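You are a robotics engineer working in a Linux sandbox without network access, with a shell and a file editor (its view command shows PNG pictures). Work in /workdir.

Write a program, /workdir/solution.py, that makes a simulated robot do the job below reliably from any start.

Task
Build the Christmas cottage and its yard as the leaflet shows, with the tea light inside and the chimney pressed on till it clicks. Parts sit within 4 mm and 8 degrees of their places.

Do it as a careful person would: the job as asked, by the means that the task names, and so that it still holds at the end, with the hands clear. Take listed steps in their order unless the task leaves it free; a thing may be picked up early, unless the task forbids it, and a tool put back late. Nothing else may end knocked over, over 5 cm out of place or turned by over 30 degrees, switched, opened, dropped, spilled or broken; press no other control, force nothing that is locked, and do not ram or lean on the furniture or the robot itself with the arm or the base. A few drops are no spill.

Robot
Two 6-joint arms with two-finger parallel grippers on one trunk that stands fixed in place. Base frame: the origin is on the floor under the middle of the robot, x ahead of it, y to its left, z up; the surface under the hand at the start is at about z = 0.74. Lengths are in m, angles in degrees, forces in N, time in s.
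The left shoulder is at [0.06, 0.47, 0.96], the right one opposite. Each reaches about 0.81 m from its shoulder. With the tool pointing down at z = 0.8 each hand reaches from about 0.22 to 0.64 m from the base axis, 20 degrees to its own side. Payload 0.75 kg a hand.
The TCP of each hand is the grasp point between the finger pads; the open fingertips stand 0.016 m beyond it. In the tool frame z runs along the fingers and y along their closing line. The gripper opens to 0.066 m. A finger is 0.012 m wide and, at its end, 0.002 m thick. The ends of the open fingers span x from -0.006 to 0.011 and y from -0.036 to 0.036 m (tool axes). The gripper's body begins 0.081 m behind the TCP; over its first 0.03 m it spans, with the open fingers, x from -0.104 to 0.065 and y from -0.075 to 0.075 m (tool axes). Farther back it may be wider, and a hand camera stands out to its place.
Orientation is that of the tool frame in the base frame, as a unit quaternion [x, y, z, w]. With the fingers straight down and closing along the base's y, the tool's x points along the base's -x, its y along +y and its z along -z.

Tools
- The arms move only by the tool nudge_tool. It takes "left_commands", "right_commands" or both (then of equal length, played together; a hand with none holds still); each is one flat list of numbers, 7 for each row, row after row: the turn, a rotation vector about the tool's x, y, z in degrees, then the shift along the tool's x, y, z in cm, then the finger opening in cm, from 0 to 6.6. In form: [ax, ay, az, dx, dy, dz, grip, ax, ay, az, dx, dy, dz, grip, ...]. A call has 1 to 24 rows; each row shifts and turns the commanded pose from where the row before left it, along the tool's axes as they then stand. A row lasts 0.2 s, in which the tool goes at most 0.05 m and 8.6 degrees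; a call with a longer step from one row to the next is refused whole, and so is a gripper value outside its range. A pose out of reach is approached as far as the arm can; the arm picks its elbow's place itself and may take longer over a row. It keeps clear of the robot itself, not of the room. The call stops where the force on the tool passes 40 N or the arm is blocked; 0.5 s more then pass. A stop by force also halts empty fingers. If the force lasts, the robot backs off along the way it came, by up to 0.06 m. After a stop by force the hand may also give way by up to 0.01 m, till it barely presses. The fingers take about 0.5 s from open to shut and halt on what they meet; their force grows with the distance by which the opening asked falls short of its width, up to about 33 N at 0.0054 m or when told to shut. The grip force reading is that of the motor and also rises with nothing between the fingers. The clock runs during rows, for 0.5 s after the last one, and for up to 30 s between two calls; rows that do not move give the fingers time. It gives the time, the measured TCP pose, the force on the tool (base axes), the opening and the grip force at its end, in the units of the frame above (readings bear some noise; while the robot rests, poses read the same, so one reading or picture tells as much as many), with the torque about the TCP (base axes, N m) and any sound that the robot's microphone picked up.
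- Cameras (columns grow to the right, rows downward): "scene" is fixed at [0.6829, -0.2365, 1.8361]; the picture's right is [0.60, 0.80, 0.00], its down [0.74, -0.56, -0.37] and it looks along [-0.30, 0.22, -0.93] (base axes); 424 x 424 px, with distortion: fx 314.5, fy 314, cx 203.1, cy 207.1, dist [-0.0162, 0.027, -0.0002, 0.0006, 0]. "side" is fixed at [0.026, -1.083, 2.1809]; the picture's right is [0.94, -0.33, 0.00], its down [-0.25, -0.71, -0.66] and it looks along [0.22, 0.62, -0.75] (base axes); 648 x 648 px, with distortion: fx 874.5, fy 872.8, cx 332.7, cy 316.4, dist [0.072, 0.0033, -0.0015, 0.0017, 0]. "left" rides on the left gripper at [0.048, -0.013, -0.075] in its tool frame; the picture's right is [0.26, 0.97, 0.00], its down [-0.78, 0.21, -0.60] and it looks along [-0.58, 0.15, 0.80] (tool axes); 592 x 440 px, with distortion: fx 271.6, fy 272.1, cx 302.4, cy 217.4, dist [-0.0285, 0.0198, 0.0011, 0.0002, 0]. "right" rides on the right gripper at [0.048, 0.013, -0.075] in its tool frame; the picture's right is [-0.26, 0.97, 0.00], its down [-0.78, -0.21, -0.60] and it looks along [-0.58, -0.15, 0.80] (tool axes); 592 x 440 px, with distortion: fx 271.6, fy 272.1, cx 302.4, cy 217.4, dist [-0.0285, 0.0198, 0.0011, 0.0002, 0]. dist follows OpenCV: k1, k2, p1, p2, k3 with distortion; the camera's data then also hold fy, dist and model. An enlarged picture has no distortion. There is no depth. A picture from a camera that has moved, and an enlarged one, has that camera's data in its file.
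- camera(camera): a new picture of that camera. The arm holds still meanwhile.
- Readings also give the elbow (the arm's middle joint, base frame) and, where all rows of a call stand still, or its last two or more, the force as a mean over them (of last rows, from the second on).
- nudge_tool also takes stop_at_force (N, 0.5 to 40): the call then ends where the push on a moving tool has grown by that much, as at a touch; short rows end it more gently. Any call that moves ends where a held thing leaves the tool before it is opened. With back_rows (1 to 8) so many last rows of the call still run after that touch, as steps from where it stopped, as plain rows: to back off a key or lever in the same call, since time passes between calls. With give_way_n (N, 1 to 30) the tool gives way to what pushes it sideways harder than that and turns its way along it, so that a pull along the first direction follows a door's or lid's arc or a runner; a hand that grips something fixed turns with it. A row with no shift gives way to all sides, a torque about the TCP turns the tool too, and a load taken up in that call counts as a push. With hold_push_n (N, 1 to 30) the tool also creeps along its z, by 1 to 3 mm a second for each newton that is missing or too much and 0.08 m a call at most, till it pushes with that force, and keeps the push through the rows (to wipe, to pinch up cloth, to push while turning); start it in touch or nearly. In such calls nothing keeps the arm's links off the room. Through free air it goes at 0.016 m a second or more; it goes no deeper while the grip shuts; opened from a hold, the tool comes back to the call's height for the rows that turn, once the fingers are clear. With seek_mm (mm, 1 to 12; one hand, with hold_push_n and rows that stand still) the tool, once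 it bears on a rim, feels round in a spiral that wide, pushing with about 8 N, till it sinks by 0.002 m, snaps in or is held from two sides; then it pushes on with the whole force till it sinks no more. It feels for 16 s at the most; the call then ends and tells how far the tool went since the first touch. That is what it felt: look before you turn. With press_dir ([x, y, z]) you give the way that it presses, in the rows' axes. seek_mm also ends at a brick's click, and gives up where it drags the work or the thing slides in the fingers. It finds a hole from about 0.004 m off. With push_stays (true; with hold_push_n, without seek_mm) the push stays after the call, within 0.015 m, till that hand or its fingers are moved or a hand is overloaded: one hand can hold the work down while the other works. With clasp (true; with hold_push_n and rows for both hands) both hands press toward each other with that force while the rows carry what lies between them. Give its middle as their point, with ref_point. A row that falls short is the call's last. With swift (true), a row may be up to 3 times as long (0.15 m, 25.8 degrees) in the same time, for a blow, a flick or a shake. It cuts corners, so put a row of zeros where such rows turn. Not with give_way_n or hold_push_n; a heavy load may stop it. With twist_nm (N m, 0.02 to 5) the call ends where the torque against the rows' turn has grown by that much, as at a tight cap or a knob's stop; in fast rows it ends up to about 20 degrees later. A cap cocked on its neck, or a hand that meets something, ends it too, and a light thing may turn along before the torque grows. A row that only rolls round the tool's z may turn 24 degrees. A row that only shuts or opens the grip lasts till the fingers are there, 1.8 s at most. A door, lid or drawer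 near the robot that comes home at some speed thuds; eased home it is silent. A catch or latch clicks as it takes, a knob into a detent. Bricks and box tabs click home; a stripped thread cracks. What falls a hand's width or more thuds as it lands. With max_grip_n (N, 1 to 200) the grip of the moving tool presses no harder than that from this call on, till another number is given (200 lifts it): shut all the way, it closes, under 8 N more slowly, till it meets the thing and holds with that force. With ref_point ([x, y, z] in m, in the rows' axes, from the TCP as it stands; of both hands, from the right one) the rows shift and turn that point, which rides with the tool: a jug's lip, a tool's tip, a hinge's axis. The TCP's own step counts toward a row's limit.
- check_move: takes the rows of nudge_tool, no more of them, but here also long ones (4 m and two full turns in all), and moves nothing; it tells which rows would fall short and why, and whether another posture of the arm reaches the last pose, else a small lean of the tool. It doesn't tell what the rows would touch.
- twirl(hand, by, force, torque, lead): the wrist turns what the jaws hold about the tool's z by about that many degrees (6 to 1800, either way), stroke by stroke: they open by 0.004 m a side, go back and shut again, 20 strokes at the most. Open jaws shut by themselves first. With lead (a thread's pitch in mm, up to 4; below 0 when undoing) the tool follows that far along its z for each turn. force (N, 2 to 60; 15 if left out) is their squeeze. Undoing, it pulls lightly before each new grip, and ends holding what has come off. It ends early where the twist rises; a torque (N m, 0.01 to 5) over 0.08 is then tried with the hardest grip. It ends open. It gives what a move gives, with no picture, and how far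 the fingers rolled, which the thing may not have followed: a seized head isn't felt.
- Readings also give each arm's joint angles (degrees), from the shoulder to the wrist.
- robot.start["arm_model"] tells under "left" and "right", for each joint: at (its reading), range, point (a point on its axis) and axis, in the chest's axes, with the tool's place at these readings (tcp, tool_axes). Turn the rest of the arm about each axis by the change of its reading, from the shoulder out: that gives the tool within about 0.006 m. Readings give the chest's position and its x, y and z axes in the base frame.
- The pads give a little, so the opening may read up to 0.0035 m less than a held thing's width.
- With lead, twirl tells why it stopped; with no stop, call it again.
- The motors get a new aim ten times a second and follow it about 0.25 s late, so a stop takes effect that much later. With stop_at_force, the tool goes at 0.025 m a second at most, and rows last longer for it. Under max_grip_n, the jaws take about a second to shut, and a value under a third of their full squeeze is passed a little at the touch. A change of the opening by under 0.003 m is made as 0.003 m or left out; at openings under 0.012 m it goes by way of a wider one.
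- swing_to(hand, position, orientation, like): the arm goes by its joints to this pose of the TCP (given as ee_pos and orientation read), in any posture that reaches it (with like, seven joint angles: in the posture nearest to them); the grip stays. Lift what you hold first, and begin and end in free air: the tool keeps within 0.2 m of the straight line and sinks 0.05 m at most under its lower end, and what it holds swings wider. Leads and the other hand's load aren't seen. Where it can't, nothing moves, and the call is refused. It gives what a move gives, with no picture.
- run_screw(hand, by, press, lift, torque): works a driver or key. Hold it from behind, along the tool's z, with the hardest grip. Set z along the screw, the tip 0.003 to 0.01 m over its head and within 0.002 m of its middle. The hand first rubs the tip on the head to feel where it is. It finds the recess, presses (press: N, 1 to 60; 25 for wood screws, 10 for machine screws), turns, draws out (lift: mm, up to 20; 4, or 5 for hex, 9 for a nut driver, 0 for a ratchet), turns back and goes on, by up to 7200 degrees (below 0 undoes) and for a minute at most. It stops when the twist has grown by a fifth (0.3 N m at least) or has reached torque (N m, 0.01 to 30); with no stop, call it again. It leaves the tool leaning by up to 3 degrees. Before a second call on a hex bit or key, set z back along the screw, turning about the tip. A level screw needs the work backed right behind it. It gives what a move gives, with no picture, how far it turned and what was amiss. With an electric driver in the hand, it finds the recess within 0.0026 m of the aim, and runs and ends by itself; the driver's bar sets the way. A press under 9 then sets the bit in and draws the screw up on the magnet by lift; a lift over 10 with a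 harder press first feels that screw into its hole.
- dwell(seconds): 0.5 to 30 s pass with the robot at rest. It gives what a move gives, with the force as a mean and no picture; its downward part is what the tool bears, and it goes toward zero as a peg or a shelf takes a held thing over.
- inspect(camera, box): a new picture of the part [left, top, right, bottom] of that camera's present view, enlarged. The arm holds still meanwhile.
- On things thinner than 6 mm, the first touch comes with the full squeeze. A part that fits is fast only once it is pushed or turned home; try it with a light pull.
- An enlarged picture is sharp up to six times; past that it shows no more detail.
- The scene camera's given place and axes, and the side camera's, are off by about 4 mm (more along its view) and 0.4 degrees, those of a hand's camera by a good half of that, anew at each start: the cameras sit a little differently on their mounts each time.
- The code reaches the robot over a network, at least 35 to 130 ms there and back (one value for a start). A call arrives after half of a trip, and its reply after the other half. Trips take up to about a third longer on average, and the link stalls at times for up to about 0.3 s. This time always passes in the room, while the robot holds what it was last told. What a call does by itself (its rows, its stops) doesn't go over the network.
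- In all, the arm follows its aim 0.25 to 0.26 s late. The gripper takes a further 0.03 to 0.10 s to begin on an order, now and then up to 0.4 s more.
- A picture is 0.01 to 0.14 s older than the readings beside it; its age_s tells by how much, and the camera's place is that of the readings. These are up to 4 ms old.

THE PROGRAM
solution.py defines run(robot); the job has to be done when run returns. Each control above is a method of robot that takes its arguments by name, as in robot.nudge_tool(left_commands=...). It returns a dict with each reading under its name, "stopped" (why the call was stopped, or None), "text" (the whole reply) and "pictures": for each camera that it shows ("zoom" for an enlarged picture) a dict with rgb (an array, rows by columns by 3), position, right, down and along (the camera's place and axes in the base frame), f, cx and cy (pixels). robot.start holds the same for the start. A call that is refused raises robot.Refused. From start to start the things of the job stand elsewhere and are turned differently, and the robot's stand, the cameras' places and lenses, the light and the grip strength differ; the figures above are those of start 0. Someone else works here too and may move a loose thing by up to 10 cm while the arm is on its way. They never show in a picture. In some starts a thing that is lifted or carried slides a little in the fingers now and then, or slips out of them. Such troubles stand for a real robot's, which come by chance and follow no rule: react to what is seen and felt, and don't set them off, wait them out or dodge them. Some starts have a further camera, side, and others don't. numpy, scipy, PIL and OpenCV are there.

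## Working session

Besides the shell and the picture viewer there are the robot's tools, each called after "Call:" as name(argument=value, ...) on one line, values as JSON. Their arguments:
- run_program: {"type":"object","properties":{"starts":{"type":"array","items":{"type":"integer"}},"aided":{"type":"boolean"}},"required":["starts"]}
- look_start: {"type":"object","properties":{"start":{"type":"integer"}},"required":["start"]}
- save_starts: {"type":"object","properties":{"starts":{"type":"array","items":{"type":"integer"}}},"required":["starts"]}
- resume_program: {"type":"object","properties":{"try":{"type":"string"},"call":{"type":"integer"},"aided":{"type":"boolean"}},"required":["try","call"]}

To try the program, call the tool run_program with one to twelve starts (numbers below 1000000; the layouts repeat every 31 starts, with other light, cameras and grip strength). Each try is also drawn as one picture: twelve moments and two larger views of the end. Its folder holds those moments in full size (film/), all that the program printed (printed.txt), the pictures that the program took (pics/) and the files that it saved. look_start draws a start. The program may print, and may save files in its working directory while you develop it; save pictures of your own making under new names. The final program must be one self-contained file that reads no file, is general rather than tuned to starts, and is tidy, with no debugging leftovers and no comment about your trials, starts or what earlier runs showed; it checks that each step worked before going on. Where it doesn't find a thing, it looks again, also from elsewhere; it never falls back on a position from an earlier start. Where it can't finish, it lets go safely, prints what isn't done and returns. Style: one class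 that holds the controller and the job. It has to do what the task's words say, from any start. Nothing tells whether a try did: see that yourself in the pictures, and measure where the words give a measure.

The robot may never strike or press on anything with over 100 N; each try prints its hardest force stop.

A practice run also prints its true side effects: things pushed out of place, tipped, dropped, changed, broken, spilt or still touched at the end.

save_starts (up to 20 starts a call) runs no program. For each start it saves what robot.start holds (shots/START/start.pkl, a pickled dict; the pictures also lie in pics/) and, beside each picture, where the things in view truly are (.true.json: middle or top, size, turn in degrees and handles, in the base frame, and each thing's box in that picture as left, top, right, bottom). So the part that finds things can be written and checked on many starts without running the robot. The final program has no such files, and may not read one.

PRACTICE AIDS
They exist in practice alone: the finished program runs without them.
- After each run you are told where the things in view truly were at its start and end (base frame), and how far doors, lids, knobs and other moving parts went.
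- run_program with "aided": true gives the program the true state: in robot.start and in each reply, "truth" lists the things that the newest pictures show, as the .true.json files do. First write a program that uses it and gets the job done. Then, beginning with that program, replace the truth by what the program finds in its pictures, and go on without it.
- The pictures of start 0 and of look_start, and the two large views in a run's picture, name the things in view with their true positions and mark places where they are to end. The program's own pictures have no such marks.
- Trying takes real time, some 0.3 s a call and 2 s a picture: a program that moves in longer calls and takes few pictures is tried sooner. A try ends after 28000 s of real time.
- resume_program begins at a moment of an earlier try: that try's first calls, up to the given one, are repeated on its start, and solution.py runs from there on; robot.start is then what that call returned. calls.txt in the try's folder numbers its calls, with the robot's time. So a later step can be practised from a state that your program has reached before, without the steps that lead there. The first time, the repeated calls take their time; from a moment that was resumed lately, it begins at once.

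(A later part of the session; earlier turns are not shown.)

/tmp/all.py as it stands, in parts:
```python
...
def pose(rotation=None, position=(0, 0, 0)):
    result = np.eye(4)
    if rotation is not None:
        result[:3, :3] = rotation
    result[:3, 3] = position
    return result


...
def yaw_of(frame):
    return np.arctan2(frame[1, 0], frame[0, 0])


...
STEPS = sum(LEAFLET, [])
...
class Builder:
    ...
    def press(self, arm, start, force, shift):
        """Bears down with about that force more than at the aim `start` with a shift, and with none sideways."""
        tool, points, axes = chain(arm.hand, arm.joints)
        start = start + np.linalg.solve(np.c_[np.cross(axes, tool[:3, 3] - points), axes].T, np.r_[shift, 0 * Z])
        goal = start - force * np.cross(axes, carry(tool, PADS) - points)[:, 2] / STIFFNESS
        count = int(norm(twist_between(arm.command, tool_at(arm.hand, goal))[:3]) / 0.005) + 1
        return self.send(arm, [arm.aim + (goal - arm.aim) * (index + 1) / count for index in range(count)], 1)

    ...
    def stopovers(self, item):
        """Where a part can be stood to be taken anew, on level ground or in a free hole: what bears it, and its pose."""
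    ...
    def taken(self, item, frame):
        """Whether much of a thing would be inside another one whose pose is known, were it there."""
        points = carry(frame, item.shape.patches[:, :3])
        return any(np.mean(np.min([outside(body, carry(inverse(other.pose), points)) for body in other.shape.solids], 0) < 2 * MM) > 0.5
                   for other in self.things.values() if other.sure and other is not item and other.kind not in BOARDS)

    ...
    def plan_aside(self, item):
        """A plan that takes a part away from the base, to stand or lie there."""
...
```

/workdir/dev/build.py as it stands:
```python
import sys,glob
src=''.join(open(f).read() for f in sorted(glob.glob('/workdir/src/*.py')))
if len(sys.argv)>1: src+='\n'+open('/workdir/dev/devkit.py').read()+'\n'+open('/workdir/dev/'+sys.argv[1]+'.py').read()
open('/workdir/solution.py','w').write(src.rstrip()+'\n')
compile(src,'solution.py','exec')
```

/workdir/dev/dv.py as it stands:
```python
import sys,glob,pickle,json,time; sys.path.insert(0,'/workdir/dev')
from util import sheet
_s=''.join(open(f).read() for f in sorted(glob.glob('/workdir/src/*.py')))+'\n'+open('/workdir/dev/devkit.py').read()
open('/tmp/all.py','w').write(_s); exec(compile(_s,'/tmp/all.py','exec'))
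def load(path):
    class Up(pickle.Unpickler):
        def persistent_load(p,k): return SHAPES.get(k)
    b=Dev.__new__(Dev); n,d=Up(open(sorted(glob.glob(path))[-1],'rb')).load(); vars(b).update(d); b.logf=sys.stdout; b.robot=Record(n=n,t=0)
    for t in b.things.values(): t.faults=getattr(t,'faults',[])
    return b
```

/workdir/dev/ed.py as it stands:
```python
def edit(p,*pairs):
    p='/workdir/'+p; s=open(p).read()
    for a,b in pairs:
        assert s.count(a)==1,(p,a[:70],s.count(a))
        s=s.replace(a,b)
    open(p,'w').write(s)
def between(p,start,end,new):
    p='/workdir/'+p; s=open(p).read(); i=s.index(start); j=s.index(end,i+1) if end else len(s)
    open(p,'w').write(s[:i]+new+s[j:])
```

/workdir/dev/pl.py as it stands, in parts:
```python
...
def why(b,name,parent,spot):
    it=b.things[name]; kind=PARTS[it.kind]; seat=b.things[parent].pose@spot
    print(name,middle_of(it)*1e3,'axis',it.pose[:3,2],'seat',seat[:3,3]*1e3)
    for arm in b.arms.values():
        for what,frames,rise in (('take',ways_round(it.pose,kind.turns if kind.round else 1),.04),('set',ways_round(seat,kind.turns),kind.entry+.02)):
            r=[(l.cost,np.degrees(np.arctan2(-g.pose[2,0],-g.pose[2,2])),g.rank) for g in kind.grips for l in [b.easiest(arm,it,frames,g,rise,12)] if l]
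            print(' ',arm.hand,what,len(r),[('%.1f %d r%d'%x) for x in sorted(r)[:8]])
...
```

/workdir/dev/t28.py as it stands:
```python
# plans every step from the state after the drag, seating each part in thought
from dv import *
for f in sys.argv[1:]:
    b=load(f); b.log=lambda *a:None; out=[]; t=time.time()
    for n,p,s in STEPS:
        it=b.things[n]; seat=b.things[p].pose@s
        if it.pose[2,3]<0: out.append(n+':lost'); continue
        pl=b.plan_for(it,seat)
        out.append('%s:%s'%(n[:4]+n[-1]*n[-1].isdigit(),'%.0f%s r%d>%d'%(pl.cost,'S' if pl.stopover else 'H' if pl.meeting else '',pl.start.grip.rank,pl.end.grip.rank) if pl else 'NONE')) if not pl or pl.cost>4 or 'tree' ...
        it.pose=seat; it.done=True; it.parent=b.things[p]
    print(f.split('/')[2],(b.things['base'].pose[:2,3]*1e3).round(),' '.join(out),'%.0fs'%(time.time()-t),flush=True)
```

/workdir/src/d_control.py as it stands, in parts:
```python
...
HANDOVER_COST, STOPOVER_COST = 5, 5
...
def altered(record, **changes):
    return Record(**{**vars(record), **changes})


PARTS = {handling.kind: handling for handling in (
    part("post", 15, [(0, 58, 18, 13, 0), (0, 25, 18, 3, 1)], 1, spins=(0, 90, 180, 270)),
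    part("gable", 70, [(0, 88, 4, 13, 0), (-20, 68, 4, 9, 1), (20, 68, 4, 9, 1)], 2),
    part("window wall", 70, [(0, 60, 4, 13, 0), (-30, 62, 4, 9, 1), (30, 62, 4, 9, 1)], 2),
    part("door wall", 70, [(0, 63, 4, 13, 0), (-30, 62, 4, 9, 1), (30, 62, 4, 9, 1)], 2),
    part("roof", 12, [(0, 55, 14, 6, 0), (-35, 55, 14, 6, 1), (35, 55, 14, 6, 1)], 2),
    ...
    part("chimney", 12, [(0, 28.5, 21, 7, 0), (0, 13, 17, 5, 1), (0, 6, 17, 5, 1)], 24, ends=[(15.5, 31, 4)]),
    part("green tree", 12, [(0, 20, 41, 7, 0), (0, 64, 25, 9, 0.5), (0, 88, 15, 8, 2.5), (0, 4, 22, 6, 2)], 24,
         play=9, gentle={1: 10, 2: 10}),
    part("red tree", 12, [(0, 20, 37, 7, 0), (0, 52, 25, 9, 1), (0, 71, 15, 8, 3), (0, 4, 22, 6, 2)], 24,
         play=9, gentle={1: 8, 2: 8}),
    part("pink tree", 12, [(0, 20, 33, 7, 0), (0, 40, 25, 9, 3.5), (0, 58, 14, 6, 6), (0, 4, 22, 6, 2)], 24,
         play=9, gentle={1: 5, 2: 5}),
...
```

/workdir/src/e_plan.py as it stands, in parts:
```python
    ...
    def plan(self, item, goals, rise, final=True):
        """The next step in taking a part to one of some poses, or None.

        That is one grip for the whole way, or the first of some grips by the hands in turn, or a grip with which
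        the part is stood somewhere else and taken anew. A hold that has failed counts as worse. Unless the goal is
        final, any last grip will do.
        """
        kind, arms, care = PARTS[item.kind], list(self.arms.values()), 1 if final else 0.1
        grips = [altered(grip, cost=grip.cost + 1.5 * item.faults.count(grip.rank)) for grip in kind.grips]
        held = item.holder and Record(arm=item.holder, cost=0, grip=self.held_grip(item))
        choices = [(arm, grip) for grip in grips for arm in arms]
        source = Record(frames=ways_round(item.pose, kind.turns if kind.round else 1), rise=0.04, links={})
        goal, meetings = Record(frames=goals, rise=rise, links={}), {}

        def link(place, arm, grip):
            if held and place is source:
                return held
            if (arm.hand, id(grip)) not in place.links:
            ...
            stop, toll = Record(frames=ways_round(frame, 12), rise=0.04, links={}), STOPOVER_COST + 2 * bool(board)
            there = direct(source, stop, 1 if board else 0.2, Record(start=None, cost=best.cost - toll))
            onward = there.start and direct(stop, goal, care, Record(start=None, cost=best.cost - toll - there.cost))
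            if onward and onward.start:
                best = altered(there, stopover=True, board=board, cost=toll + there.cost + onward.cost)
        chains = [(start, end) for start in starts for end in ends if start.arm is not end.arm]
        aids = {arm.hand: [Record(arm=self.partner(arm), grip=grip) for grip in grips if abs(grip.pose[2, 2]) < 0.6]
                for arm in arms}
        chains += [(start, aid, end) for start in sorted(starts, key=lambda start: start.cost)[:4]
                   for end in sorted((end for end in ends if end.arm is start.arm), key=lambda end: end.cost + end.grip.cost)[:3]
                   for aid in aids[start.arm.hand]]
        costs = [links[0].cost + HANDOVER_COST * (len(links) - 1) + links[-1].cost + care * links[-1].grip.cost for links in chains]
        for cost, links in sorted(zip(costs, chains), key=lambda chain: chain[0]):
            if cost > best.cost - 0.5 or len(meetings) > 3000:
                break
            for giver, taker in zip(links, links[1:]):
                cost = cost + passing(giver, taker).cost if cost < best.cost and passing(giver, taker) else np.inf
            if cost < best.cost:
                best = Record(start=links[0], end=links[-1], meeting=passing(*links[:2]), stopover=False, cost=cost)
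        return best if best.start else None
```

```bash
cd /workdir && python - <<'E'
import sys; sys.path.insert(0,'dev')
from ed import *
edit('src/d_control.py',
('(0, 64, 25, 9, 0.5), (0, 88, 15, 8, 2.5)','(0, 64, 25, 9, 0), (0, 88, 15, 8, 1.5)'),
('(0, 52, 25, 9, 1), (0, 71, 15, 8, 3)','(0, 52, 25, 9, 0), (0, 71, 15, 8, 1.5)'),
('(0, 40, 25, 9, 3.5), (0, 58, 14, 6, 6)','(0, 40, 25, 9, 0), (0, 58, 14, 6, 2)'))
edit('src/e_plan.py',
('A hold that has failed counts as worse. Unless the goal is\n        final, any last grip will do.','A hold that is gentle or has failed counts as worse.\n        Unless the goal is final, any last grip will do.'),
('''        kind, arms, care = PARTS[item.kind], list(self.arms.values()), 1 if final else 0.1
        grips = [altered(grip, cost=grip.cost + 1.5 * item.faults.count(grip.rank)) for grip in kind.grips]
''','''        def risk(grip):
            return (10 / grip.squeeze) ** 2 + 1.5 * item.faults.count(grip.rank)

        kind, arms, care = PARTS[item.kind], list(self.arms.values()), 1 if final else 0.1
        grips = sorted((altered(grip, cost=grip.cost + risk(grip)) for grip in kind.grips), key=lambda grip: grip.cost)
'''),
('''for start in sorted(starts, key=lambda start: start.cost)[:4]''','''for start in sorted(starts, key=lambda start: start.cost + risk(start.grip))[:4]'''),
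('''        costs = [links[0].cost + HANDOVER_COST * (len(links) - 1) + links[-1].cost + care * links[-1].grip.cost for links in chains]
''','''        costs = [links[0].cost + sum(HANDOVER_COST + risk(giver.grip) for giver in links[:-1]) + links[-1].cost
                 + care * links[-1].grip.cost for links in chains]
'''))
edit('dev/t28.py',("        if it.pose[2,3]<0","        if it.done: continue\n        if it.pose[2,3]<0"))
E
cd dev; cat pl.py | head -30; export OMP_NUM_THREADS=1 OPENBLAS_NUM_THREADS=1; (timeout 560 python t28.py ../runs/030_start{16,17,18,19}/cp_doorwall'*' ../runs/028_start{32,33,35}/cp_doorwall'*' & timeout 560 python t28.py ../runs/030_start{20,21,22,23}/cp_doorwall'*' ../runs/028_start{36,39,40}/cp_doorwall'*'; wait) 2>&1 | cut -c1-220
```

```text
from dv import *
def why(b,name,parent,spot):
    it=b.things[name]; kind=PARTS[it.kind]; seat=b.things[parent].pose@spot
    print(name,middle_of(it)*1e3,'axis',it.pose[:3,2],'seat',seat[:3,3]*1e3)
    for arm in b.arms.values():
        for what,frames,rise in (('take',ways_round(it.pose,kind.turns if kind.round else 1),.04),('set',ways_round(seat,kind.turns),kind.entry+.02)):
            r=[(l.cost,np.degrees(np.arctan2(-g.pose[2,0],-g.pose[2,2])),g.rank) for g in kind.grips for l in [b.easiest(arm,it,frames,g,rise,12)] if l]
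            print(' ',arm.hand,what,len(r),[('%.1f %d r%d'%x) for x in sorted(r)[:8]])
if __name__=='__main__':
    b=load(sys.argv[1]); 
    for n,p,s in STEPS:
        if n==sys.argv[2]: why(b,n,p,s)
030_start16 [376.  19.] chimney:lost gree:7H r2>0 pink:7H r3>0 red :1 r0>0 23s
030_start20 [411.  46.] gree:7H r2>0 pink:9S r0>0 red :1 r0>0 fenc1:7H r2>1 29s
030_start17 [445.  43.] chim:6H r2>0 gree:2 r1>1 pink:1 r0>0 red :12H r0>2 18s
030_start21 [377.  22.] chim:5 r0>0 gree:7H r2>0 pink:9 r2>2 red :NONE 43s
030_start18 [385.  39.] chim:4 r0>0 gree:8H r2>0 pink:8S r0>0 red :14H r3>0 fenc1:7H r2>1 49s
030_start22 [410.  41.] chim:NONE gree:8H r2>0 pink:7H r3>0 red :14H r3>0 fenc1:7H r2>1 43s
030_start19 [372.  40.] chim:11H r3>1 gree:6H r3>0 pink:9 r2>2 red :14H r0>0 40s
028_start32 [376.  73.] chim:7H r2>0 gree:6H r0>1 pink:7H r3>0 red :1 r0>0 fenc1:8 r2>2 24s
030_start23 [379.  24.] chim:4 r1>1 gree:8H r2>0 pink:8S r0>0 red :NONE fenc1:7H r2>1 47s
028_start36 [378.  41.] gree:7H r3>0 pink:9S r0>0 red :1 r0>0 fenc1:8 r2>2 21s
028_start33 [381.  43.] chim:7H r2>0 gree:8H r2>0 pink:9S r0>0 red :1 r0>0 fenc1:7H r2>1 37s
028_start35 [413.  38.] chim:7H r2>0 gree:2 r1>1 pink:0 r0>0 red :9H r0>2 17s
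028_start39 [387.  85.] gree:5 r1>1 pink:8S r0>0 red :6H r3>0 fenc1:7H r2>1 fenc2:7H r2>1 30s
028_start40 [400.  39.] chim:4 r1>1 gree:10H r0>2 pink:9S r0>0 red :1 r0>0 lamp:9H r2>0 fenc1:7H r2>1 fenc2:4 r2>2 26s
```

```bash
cd /workdir/dev && export OMP_NUM_THREADS=1 OPENBLAS_NUM_THREADS=1; cat > t50.py <<'E'
from pl import *
for s,name in ((21,'pink tree'),(19,'pink tree'),(21,'red tree')):
    b=load('../runs/030_start%d/cp_doorwall*'%s)
    for n,p,sp in STEPS:
        it=b.things[n]
        if n==name:
            why(b,n,p,sp); print('yaw',yaw_of(b.things['base'].pose),[(x.name,f[:3,3]*1e3) for x,f in b.stopovers(it)])
            if 'red' in n: b.plan_aside(it)
            break
        it.pose=b.things[p].pose@sp; it.done=True; it.parent=b.things[p]
E
python t50.py
```

```text
pink tree [ 574.13 -422.2   780.23] axis [-0.01 -0.01  1.  ] seat [355.61 121.93 760.08]
  left take 0 []
  left set 27 ['0.0 10 r2', '0.1 20 r2', '0.1 29 r2', '0.2 -29 r2', '0.2 -20 r2', '0.2 -10 r2', '0.2 20 r1', '0.3 0 r2']
  right take 33 ['0.0 0 r1', '0.0 0 r2', '0.0 0 r0', '0.0 -10 r1', '0.0 -10 r2', '0.0 10 r1', '0.0 10 r2', '0.0 -10 r0']
  right set 5 ['1.6 45 r2', '1.9 59 r2', '2.6 -45 r2', '2.9 -29 r2', '3.6 29 r2']
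yaw -1.553285673255992 [('base', array([355.61, 121.93, 760.08])), ('base', array([434.16, -79.73, 760.14])), ('base', array([343.98, -70.31, 760.14])), ('base', array([328.75,  56.45, 760.1 ])), ('board', array([ 578.47, -183.95,  758.  ])), ('board', array([ 584.59, -268.73,  758.  ])), ('board', array([ 590.71, -353.5 ,  758.  ]))]
pink tree [ 319.86 -367.48  779.61] axis [-0.01 -0.    1.  ] seat [340.2  136.28 760.04]
  left take 0 []
  left set 27 ['0.0 10 r2', '0.1 20 r2', '0.1 29 r2', '0.2 -10 r2', '0.2 -29 r2', '0.2 -20 r2', '0.3 -45 r2', '0.3 45 r2']
  right take 34 ['0.0 0 r1', '0.0 0 r2', '0.0 -10 r0', '0.0 -10 r1', '0.0 -10 r2', '0.0 10 r0', '0.0 10 r1', '0.0 10 r2']
  right set 4 ['1.5 45 r2', '1.9 59 r2', '2.8 -29 r2', '3.4 29 r2']
yaw -1.4462368563265202 [('base', array([340.2 , 136.28, 760.04])), ('base', array([439.83, -55.83, 760.14])), ('base', array([349.17, -56.09, 760.13])), ('base', array([320.49,  68.31, 760.07])), ('board', array([ 562.07, -209.83,  757.93])), ('board', array([ 566.18, -294.73,  757.92])), ('board', array([ 570.29, -379.63,  757.91]))]
red tree [ 512.94 -510.78  753.58] axis [ 0.17 -0.94 -0.3 ] seat [434.16 -79.73 760.14]
  left take 0 []
  left set 0 []
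  right take 20 ['0.0 105 r0', '0.0 105 r3', '0.0 -105 r0', '0.0 -105 r3', '0.0 -119 r0', '0.0 -119 r3', '0.0 119 r0', '0.0 119 r3']
  right set 22 ['0.0 -10 r2', '0.0 10 r2', '0.0 0 r2', '0.1 -20 r2', '0.1 20 r2', '0.1 20 r1', '0.1 -29 r2', '0.1 29 r2']
yaw -1.553285673255992 [('base', array([434.16, -79.73, 760.14])), ('base', array([343.98, -70.31, 760.14])), ('base', array([328.75,  56.45, 760.1 ])), ('board', array([ 578.47, -183.95,  758.  ])), ('board', array([ 584.59, -268.73,  758.  ])), ('board', array([ 590.71, -353.5 ,  758.  ]))]
[478 0s] PLAN red tree 0.1s start right 90/r0 0.05 end right 90/r0 0.03  = 0.5
```

```bash
cd /workdir && python - <<'E'
import sys; sys.path.insert(0,'dev')
from ed import *
edit('src/d_control.py',('(0, 58, 14, 6, 2)','(0, 58, 14, 6, 5)'))
edit('src/e_plan.py',
('risk(start.grip))[:4]','risk(start.grip))[:14]'),
('if cost > best.cost - 0.5 or','if cost > best.cost - (0.5 if len(links) == 2 else 3) or'))
E
cd dev; export OMP_NUM_THREADS=1 OPENBLAS_NUM_THREADS=1; (timeout 560 python t28.py ../runs/030_start{18,19}/cp_doorwall'*' & timeout 560 python t28.py ../runs/030_start{21,22,23}/cp_doorwall'*' ; wait) 2>&1 | cut -c1-220; cd ..; python dev/build.py exp21
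```

```text
030_start18 [385.  39.] chim:4 r0>0 gree:8H r2>0 pink:8S r0>0 red :14H r3>0 fenc1:7H r2>1 46s
030_start21 [377.  22.] chim:5 r0>0 gree:7H r2>0 pink:9S r0>0 red :NONE 75s
030_start19 [372.  40.] chim:11H r3>1 gree:6H r3>0 pink:10S r0>0 red :14H r0>0 41s
030_start22 [410.  41.] chim:NONE gree:8H r2>0 pink:7H r3>0 red :14H r3>0 fenc1:7H r2>1 77s
030_start23 [379.  24.] chim:4 r1>1 gree:8H r2>0 pink:8S r0>0 red :15H r3>1 fenc1:7H r2>1 37s
```

```bash
cd /workdir && rm -rf runs/031_*/pics && for d in runs/030_*; do find $d/pics -type f | awk -F/ '{n=$NF+0} n>110' | xargs rm -f; done
```

```text
(no output)
```

Call:
run_program(starts=[7,16,19,20,21,47,50,54])

```text
start 7: the program ran to its end; ended at 1690 s after 952 calls; force stops 0; side effects: none; picture: runs/032_start7/film.png
truly, at the start (base frame, m): snowy yard base middle [0.52, 0.02, 0.752], turned -95.0 degrees; grooved corner post middle [0.371, 0.464, 0.785], turned -98.0 degrees; grooved corner post middle [0.362, 0.398, 0.785], turned -98.0 degrees; grooved corner post middle [0.353, 0.333, 0.785], turned -98.0 degrees; grooved corner post middle [0.344, 0.268, 0.785], turned -98.0 degrees; door wall middle [0.426, 0.421, 0.793], turned -98.0 degrees; window wall middle [0.408, 0.292, 0.793], turned -98.0 degrees; gable wall middle [0.488, 0.433, 0.812], turned -98.0 degrees; gable wall middle [0.563, 0.422, 0.812], turned -98.0 degrees; battery tea light middle [0.357, -0.242, 0.776], turned 57.0 degrees; cottage roof middle [0.568, 0.266, 0.794], turned -17.0 degrees; picket fence middle [0.337, -0.365, 0.77], turned -96.0 degrees; picket fence middle [0.392, -0.37, 0.77], turned -96.0 degrees; green brush tree middle [0.612, -0.201, 0.798], turned -121.0 degrees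; pink brush tree middle [0.544, -0.305, 0.786], turned -96.0 degrees; red brush tree middle [0.536, -0.389, 0.794], turned -96.0 degrees
truly, at the end (base frame, m): snowy yard base middle [0.391, 0.04, 0.752], turned -96.0 degrees; grooved corner post middle [0.467, 0.086, 0.787], turned 174.0 degrees; grooved corner post middle [0.457, -0.02, 0.787], turned 84.0 degrees; grooved corner post middle [0.383, -0.012, 0.787], turned -6.0 degrees; grooved corner post middle [0.394, 0.093, 0.787], turned -96.0 degrees; door wall middle [0.388, 0.04, 0.795], turned 84.0 degrees; window wall middle [0.462, 0.032, 0.795], turned 84.0 degrees; gable wall middle [0.42, -0.016, 0.814], turned 174.0 degrees; gable wall middle [0.431, 0.089, 0.814], turned 174.0 degrees; battery tea light middle [0.425, 0.037, 0.778], turned -4.0 degrees; cottage roof middle [0.426, 0.036, 0.859], turned -96.0 degrees; picket fence middle [0.3, -0.008, 0.772], turned 84.0 degrees; picket fence middle [0.311, 0.106, 0.772], turned -96.0 degrees; green brush tree middle [0.463, 0.137, 0.806], turned -18.0 degrees; pink brush tree middle [0.381, 0.142, 0.788], turned -92.0 degrees; red brush tree middle [0.435, -0.067, 0.796], turned 107.0 degrees
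The cottage and its yard are built.

start 16: the program ran to its end; ended at 1590 s after 907 calls; force stops 0; side effects: none; picture: runs/032_start16/film.png
truly, at the start (base frame, m): snowy yard base middle [0.434, 0.014, 0.752], turned -91.0 degrees; grooved corner post middle [0.323, 0.444, 0.785], turned -98.0 degrees; grooved corner post middle [0.315, 0.378, 0.785], turned -98.0 degrees; grooved corner post middle [0.306, 0.313, 0.785], turned -98.0 degrees; grooved corner post middle [0.297, 0.247, 0.785], turned -98.0 degrees; door wall middle [0.378, 0.401, 0.793], turned -98.0 degrees; window wall middle [0.361, 0.272, 0.793], turned -98.0 degrees; gable wall middle [0.44, 0.413, 0.812], turned -98.0 degrees; gable wall middle [0.515, 0.403, 0.812], turned -98.0 degrees; battery tea light middle [0.515, -0.285, 0.776], turned 8.0 degrees; cottage roof middle [0.493, 0.241, 0.794], turned 98.0 degrees; picket fence middle [0.315, -0.365, 0.77], turned -90.0 degrees; picket fence middle [0.37, -0.365, 0.77], turned -90.0 degrees; green brush tree middle [0.572, -0.361, 0.798], turned -76.0 degrees; pink brush tree middle [0.561, -0.505, 0.753], turned -124.0 degrees; red brush tree middle [0.495, -0.437, 0.788], turned 111.0 degrees
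truly, at the end (base frame, m): snowy yard base middle [0.365, 0.02, 0.752], turned -91.0 degrees; grooved corner post middle [0.438, 0.071, 0.787], turned 179.0 degrees; grooved corner post middle [0.436, -0.035, 0.787], turned 89.0 degrees; grooved corner post middle [0.362, -0.034, 0.787], turned -1.0 degrees; grooved corner post middle [0.364, 0.073, 0.787], turned -91.0 degrees; door wall middle [0.363, 0.019, 0.795], turned 89.0 degrees; window wall middle [0.438, 0.018, 0.795], turned 89.0 degrees; gable wall middle [0.399, -0.034, 0.814], turned -1.0 degrees; gable wall middle [0.401, 0.072, 0.814], turned 179.0 degrees; battery tea light middle [0.4, 0.019, 0.778], turned -150.0 degrees; cottage roof middle [0.4, 0.02, 0.859], turned 89.0 degrees; picket fence middle [0.278, -0.037, 0.772], turned 89.0 degrees; picket fence middle [0.28, 0.079, 0.772], turned 89.0 degrees; green brush tree middle [0.429, 0.121, 0.806], turned 96.0 degrees; pink brush tree middle [0.347, 0.12, 0.788], turned -107.0 degrees; red brush tree middle [0.419, -0.084, 0.796], turned 125.0 degrees
The cottage and its yard are built.

start 19: the program ran to its end; ended at 1773 s after 1010 calls; force stops 0; side effects: none; picture: runs/032_start19/film.png
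truly, at the start (base frame, m): snowy yard base middle [0.517, -0.003, 0.752], turned -84.0 degrees; grooved corner post middle [0.406, 0.465, 0.785], turned -105.0 degrees; grooved corner post middle [0.388, 0.402, 0.785], turned -105.0 degrees; grooved corner post middle [0.371, 0.338, 0.785], turned -105.0 degrees; grooved corner post middle [0.353, 0.274, 0.785], turned -105.0 degrees; door wall middle [0.454, 0.415, 0.793], turned -105.0 degrees; window wall middle [0.42, 0.29, 0.793], turned -105.0 degrees; gable wall middle [0.517, 0.419, 0.812], turned -105.0 degrees; gable wall middle [0.59, 0.399, 0.812], turned -105.0 degrees; battery tea light middle [0.61, -0.457, 0.765], turned -166.0 degrees; cottage roof middle [0.538, 0.252, 0.794], turned 128.0 degrees; picket fence middle [0.366, -0.385, 0.77], turned -87.0 degrees; picket fence middle [0.421, -0.383, 0.77], turned -87.0 degrees; green brush tree middle [0.705, -0.256, 0.754], turned 108.0 degrees; pink brush tree middle [0.316, -0.369, 0.78], turned -13.0 degrees; red brush tree middle [0.711, -0.308, 0.754], turned -83.0 degrees
truly, at the end (base frame, m): snowy yard base middle [0.372, 0.035, 0.752], turned -83.0 degrees; grooved corner post middle [0.45, -0.009, 0.787], turned 97.0 degrees; grooved corner post middle [0.376, -0.017, 0.787], turned 6.0 degrees; grooved corner post middle [0.364, 0.088, 0.787], turned -82.0 degrees; door wall middle [0.371, 0.035, 0.795], turned 97.0 degrees; gable wall middle [0.413, -0.013, 0.814], turned 6.0 degrees; gable wall middle [0.401, 0.093, 0.814], turned 6.0 degrees; battery tea light middle [0.407, 0.039, 0.778], turned -42.0 degrees; cottage roof middle [0.407, 0.039, 0.859], turned 96.0 degrees; picket fence middle [0.293, -0.032, 0.772],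 turned -83.0 degrees; picket fence middle [0.28, 0.084, 0.772], turned -84.0 degrees; green brush tree middle [0.422, 0.145, 0.806], turned 16.0 degrees; pink brush tree middle [0.341, 0.132, 0.788], turned -25.0 degrees; red brush tree middle [0.439, -0.06, 0.796], turned -154.0 degrees; little lamp post middle [0.321, 0.065, 0.796], turned -178.0 degrees; wooden snowman middle [0.348, -0.06, 0.784], turned -95.0 degrees
The cottage and its yard are built.

start 20: the program ran to its end; ended at 1693 s after 984 calls; force stops 0; side effects: none; picture: runs/032_start20/film.png
truly, at the start (base frame, m): snowy yard base middle [0.572, 0.062, 0.752], turned -89.0 degrees; grooved corner post middle [0.427, 0.514, 0.785], turned -105.0 degrees; grooved corner post middle [0.411, 0.45, 0.785], turned -105.0 degrees; grooved corner post middle [0.394, 0.386, 0.785], turned -105.0 degrees; grooved corner post middle [0.377, 0.322, 0.785], turned -105.0 degrees; door wall middle [0.476, 0.464, 0.793], turned -105.0 degrees; window wall middle [0.443, 0.339, 0.793], turned -105.0 degrees; gable wall middle [0.54, 0.469, 0.812], turned -105.0 degrees; gable wall middle [0.612, 0.45, 0.812], turned -105.0 degrees; battery tea light middle [0.391, -0.142, 0.776], turned 66.0 degrees; cottage roof middle [0.553, 0.323, 0.794], turned -105.0 degrees; picket fence middle [0.414, -0.329, 0.77], turned -90.0 degrees; picket fence middle [0.469, -0.329, 0.77], turned -90.0 degrees; green brush tree middle [0.672, -0.249, 0.798], turned -5.0 degrees; pink brush tree middle [0.368, -0.243, 0.78], turned -11.0 degrees; red brush tree middle [0.67, -0.172, 0.788], turned 129.0 degrees
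truly, at the end (base frame, m): snowy yard base middle [0.41, 0.045, 0.752], turned -89.0 degrees; grooved corner post middle [0.481, 0.099, 0.787], turned -179.0 degrees; grooved corner post middle [0.482, -0.007, 0.787], turned 91.0 degrees; grooved corner post middle [0.408, -0.008, 0.787], turned 1.0 degrees; grooved corner post middle [0.407, 0.098, 0.787], turned -89.0 degrees; door wall middle [0.407, 0.046, 0.795], turned 91.0 degrees; window wall middle [0.482, 0.047, 0.795], turned 91.0 degrees; gable wall middle [0.445, -0.007, 0.814], turned 1.0 degrees; gable wall middle [0.443, 0.099, 0.814], turned -179.0 degrees; battery tea light middle [0.446, 0.045, 0.778], turned 126.0 degrees; cottage roof middle [0.444, 0.045, 0.859], turned -89.0 degrees; picket fence middle [0.325, -0.014, 0.772], turned 91.0 degrees; picket fence middle [0.322, 0.101, 0.772], turned -89.0 degrees; green brush tree middle [0.47, 0.149, 0.806], turned 14.0 degrees; pink brush tree middle [0.388, 0.145, 0.788], turned 107.0 degrees; red brush tree middle [0.467, -0.057, 0.796], turned -171.0 degrees
The cottage and its yard are built.

start 21: the program ran to its end; ended at 1726 s after 965 calls; force stops 0; side effects: none; picture: runs/032_start21/film.png
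truly, at the start (base frame, m): snowy yard base middle [0.442, 0.006, 0.752], turned -89.0 degrees; grooved corner post middle [0.336, 0.403, 0.785], turned -84.0 degrees; grooved corner post middle [0.343, 0.337, 0.785], turned -84.0 degrees; grooved corner post middle [0.349, 0.271, 0.785], turned -84.0 degrees; grooved corner post middle [0.356, 0.206, 0.785], turned -84.0 degrees; door wall middle [0.4, 0.374, 0.793], turned -84.0 degrees; window wall middle [0.412, 0.244, 0.793], turned -84.0 degrees; gable wall middle [0.457, 0.4, 0.812], turned -84.0 degrees; gable wall middle [0.532, 0.407, 0.812], turned -84.0 degrees; battery tea light middle [0.423, -0.241, 0.776], turned -19.0 degrees; cottage roof middle [0.575, 0.251, 0.785], turned 89.0 degrees; picket fence middle [0.39, -0.367, 0.77], turned -86.0 degrees; picket fence middle [0.445, -0.363, 0.77], turned -86.0 degrees; green brush tree middle [0.59, -0.358, 0.804], turned 132.0 degrees; pink brush tree middle [0.573, -0.426, 0.78], turned 98.0 degrees; red brush tree middle [0.512, -0.517, 0.754], turned -163.0 degrees
truly, at the end (base frame, m): snowy yard base middle [0.371, 0.016, 0.752], turned -89.0 degrees; grooved corner post middle [0.443, 0.07, 0.787], turned -179.0 degrees; grooved corner post middle [0.444, -0.036, 0.787], turned 91.0 degrees; grooved corner post middle [0.37, -0.037, 0.787], turned 1.0 degrees; grooved corner post middle [0.369, 0.069, 0.787], turned -90.0 degrees; door wall middle [0.37, 0.017, 0.795], turned 91.0 degrees; window wall middle [0.444, 0.018, 0.795], turned -89.0 degrees; gable wall middle [0.406, -0.036, 0.814], turned -179.0 degrees; gable wall middle [0.405, 0.069, 0.814], turned -180.0 degrees; battery tea light middle [0.406, 0.017, 0.778], turned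 -38.0 degrees; cottage roof middle [0.406, 0.016, 0.859], turned 91.0 degrees; picket fence middle [0.286, -0.042, 0.772], turned 91.0 degrees; picket fence middle [0.285, 0.074, 0.772], turned 91.0 degrees; green brush tree middle [0.432, 0.12, 0.806], turned -114.0 degrees; pink brush tree middle [0.35, 0.116, 0.788], turned -41.0 degrees; red brush tree middle [0.427, -0.086, 0.796], turned 76.0 degrees
The cottage and its yard are built.

start 47: the program ran to its end; ended at 2277 s after 1474 calls; force stops 0; side effects: none; picture: runs/032_start47/film.png
truly, at the start (base frame, m): snowy yard base middle [0.434, 0.014, 0.752], turned -91.0 degrees; grooved corner post middle [0.323, 0.444, 0.785], turned -98.0 degrees; grooved corner post middle [0.315, 0.378, 0.785], turned -98.0 degrees; grooved corner post middle [0.306, 0.313, 0.785], turned -98.0 degrees; grooved corner post middle [0.297, 0.247, 0.785], turned -98.0 degrees; door wall middle [0.378, 0.401, 0.793], turned -98.0 degrees; window wall middle [0.361, 0.272, 0.793], turned -98.0 degrees; gable wall middle [0.44, 0.413, 0.812], turned -98.0 degrees; gable wall middle [0.515, 0.403, 0.812], turned -98.0 degrees; battery tea light middle [0.515, -0.285, 0.776], turned 8.0 degrees; cottage roof middle [0.493, 0.241, 0.794], turned 98.0 degrees; picket fence middle [0.315, -0.365, 0.77], turned -90.0 degrees; picket fence middle [0.37, -0.365, 0.77], turned -90.0 degrees; green brush tree middle [0.572, -0.361, 0.798], turned -76.0 degrees; pink brush tree middle [0.561, -0.505, 0.753], turned -124.0 degrees; red brush tree middle [0.495, -0.437, 0.788], turned 111.0 degrees
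truly, at the end (base frame, m): snowy yard base middle [0.367, 0.022, 0.752], turned -93.0 degrees; grooved corner post middle [0.441, 0.071, 0.787], turned 177.0 degrees; grooved corner post middle [0.436, -0.034, 0.788], turned 88.0 degrees; grooved corner post middle [0.363, -0.031, 0.787], turned -2.0 degrees; grooved corner post middle [0.367, 0.075, 0.787], turned -92.0 degrees; door wall middle [0.365, 0.021, 0.795], turned 88.0 degrees; window wall middle [0.439, 0.018, 0.795], turned -93.0 degrees; gable wall middle [0.4, -0.033, 0.814], turned -3.0 degrees; gable wall middle [0.405, 0.073, 0.814], turned 177.0 degrees; battery tea light middle [0.402, 0.021, 0.778], turned -146.0 degrees; cottage roof middle [0.402, 0.021, 0.859], turned -92.0 degrees; picket fence middle [0.279, -0.032, 0.772], turned 87.0 degrees; picket fence middle [0.284, 0.084, 0.772], turned 88.0 degrees; green brush tree middle [0.434, 0.122, 0.806], turned 74.0 degrees; pink brush tree middle [0.352, 0.122, 0.788], turned -137.0 degrees; red brush tree middle [0.417, -0.083, 0.796], turned 112.0 degrees
The cottage and its yard are built.

start 50: the program ran to its end; ended at 3198 s after 1900 calls; force stops 0; side effects: none; picture: runs/032_start50/film.png
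truly, at the start (base frame, m): snowy yard base middle [0.517, -0.002, 0.752], turned -84.0 degrees; grooved corner post middle [0.405, 0.465, 0.785], turned -105.0 degrees; grooved corner post middle [0.388, 0.402, 0.785], turned -105.0 degrees; grooved corner post middle [0.37, 0.338, 0.785], turned -105.0 degrees; grooved corner post middle [0.353, 0.274, 0.785], turned -105.0 degrees; door wall middle [0.454, 0.416, 0.793], turned -105.0 degrees; window wall middle [0.419, 0.29, 0.793], turned -105.0 degrees; gable wall middle [0.517, 0.419, 0.812], turned -105.0 degrees; gable wall middle [0.589, 0.399, 0.812], turned -105.0 degrees; battery tea light middle [0.61, -0.456, 0.765], turned -166.0 degrees; cottage roof middle [0.538, 0.253, 0.794], turned 128.0 degrees; picket fence middle [0.366, -0.385, 0.77], turned -87.0 degrees; picket fence middle [0.421, -0.383, 0.77], turned -87.0 degrees; green brush tree middle [0.705, -0.255, 0.754], turned 108.0 degrees; pink brush tree middle [0.316, -0.369, 0.78], turned -13.0 degrees; red brush tree middle [0.712, -0.307, 0.754], turned -83.0 degrees
truly, at the end (base frame, m): snowy yard base middle [0.377, 0.039, 0.752], turned -84.0 degrees; grooved corner post middle [0.444, 0.099, 0.787], turned -174.0 degrees; grooved corner post middle [0.454, -0.006, 0.787], turned 96.0 degrees; grooved corner post middle [0.381, -0.014, 0.787], turned 6.0 degrees; grooved corner post middle [0.37, 0.092, 0.787], turned -84.0 degrees; door wall middle [0.376, 0.039, 0.795], turned -84.0 degrees; window wall middle [0.449, 0.047, 0.795], turned -84.0 degrees; gable wall middle [0.417, -0.01, 0.814], turned 6.0 degrees; gable wall middle [0.406, 0.095, 0.814], turned 6.0 degrees; battery tea light middle [0.412, 0.043,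 0.778], turned -38.0 degrees; cottage roof middle [0.411, 0.042, 0.859], turned 96.0 degrees; picket fence middle [0.366, -0.385, 0.77], turned -87.0 degrees; picket fence middle [0.421, -0.383, 0.77], turned -87.0 degrees; green brush tree middle [0.429, 0.148, 0.806], turned 20.0 degrees; pink brush tree middle [0.316, -0.369, 0.78], turned -13.0 degrees; red brush tree middle [0.347, 0.137, 0.796], turned -89.0 degrees
EXC

start 54: the program ran to its end; ended at 1799 s after 1016 calls; force stops 0; side effects: none; picture: runs/032_start54/film.png
truly, at the start (base frame, m): snowy yard base middle [0.502, 0.008, 0.752], turned -98.0 degrees; grooved corner post middle [0.352, 0.406, 0.785], turned -81.0 degrees; grooved corner post middle [0.362, 0.34, 0.785], turned -81.0 degrees; grooved corner post middle [0.373, 0.275, 0.785], turned -81.0 degrees; grooved corner post middle [0.383, 0.21, 0.785], turned -81.0 degrees; door wall middle [0.417, 0.38, 0.793], turned -81.0 degrees; window wall middle [0.437, 0.252, 0.793], turned -81.0 degrees; gable wall middle [0.473, 0.409, 0.812], turned -81.0 degrees; gable wall middle [0.547, 0.42, 0.812], turned -81.0 degrees; battery tea light middle [0.385, -0.218, 0.776], turned -173.0 degrees; cottage roof middle [0.565, 0.272, 0.794], turned -177.0 degrees; picket fence middle [0.402, -0.421, 0.77], turned -74.0 degrees; picket fence middle [0.455, -0.406, 0.77], turned -74.0 degrees; green brush tree middle [0.549, -0.208, 0.804], turned -74.0 degrees; pink brush tree middle [0.572, -0.29, 0.786], turned -74.0 degrees; red brush tree middle [0.615, -0.511, 0.754], turned 6.0 degrees
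truly, at the end (base frame, m): snowy yard base middle [0.374, 0.022, 0.752], turned -97.0 degrees; grooved corner post middle [0.452, 0.066, 0.787], turned 173.0 degrees; grooved corner post middle [0.438, -0.04, 0.787], turned 83.0 degrees; grooved corner post middle [0.365, -0.03, 0.787], turned -7.0 degrees; grooved corner post middle [0.378, 0.075, 0.787], turned -97.0 degrees; door wall middle [0.372, 0.023, 0.795], turned 83.0 degrees; window wall middle [0.445, 0.014, 0.795], turned -97.0 degrees; gable wall middle [0.401, -0.035, 0.814], turned 173.0 degrees; gable wall middle [0.415, 0.07, 0.814], turned 173.0 degrees; battery tea light middle [0.409, 0.018, 0.778], turned -5.0 degrees; cottage roof middle [0.408, 0.017, 0.859], turned 83.0 degrees; picket fence middle [0.281, -0.024, 0.772], turned 83.0 degrees; picket fence middle [0.296, 0.09, 0.772], turned -97.0 degrees; green brush tree middle [0.448, 0.116, 0.806], turned 31.0 degrees; pink brush tree middle [0.366, 0.124, 0.788], turned 106.0 degrees; red brush tree middle [0.416, -0.087, 0.796], turned -55.0 degrees
The cottage and its yard are built.
```

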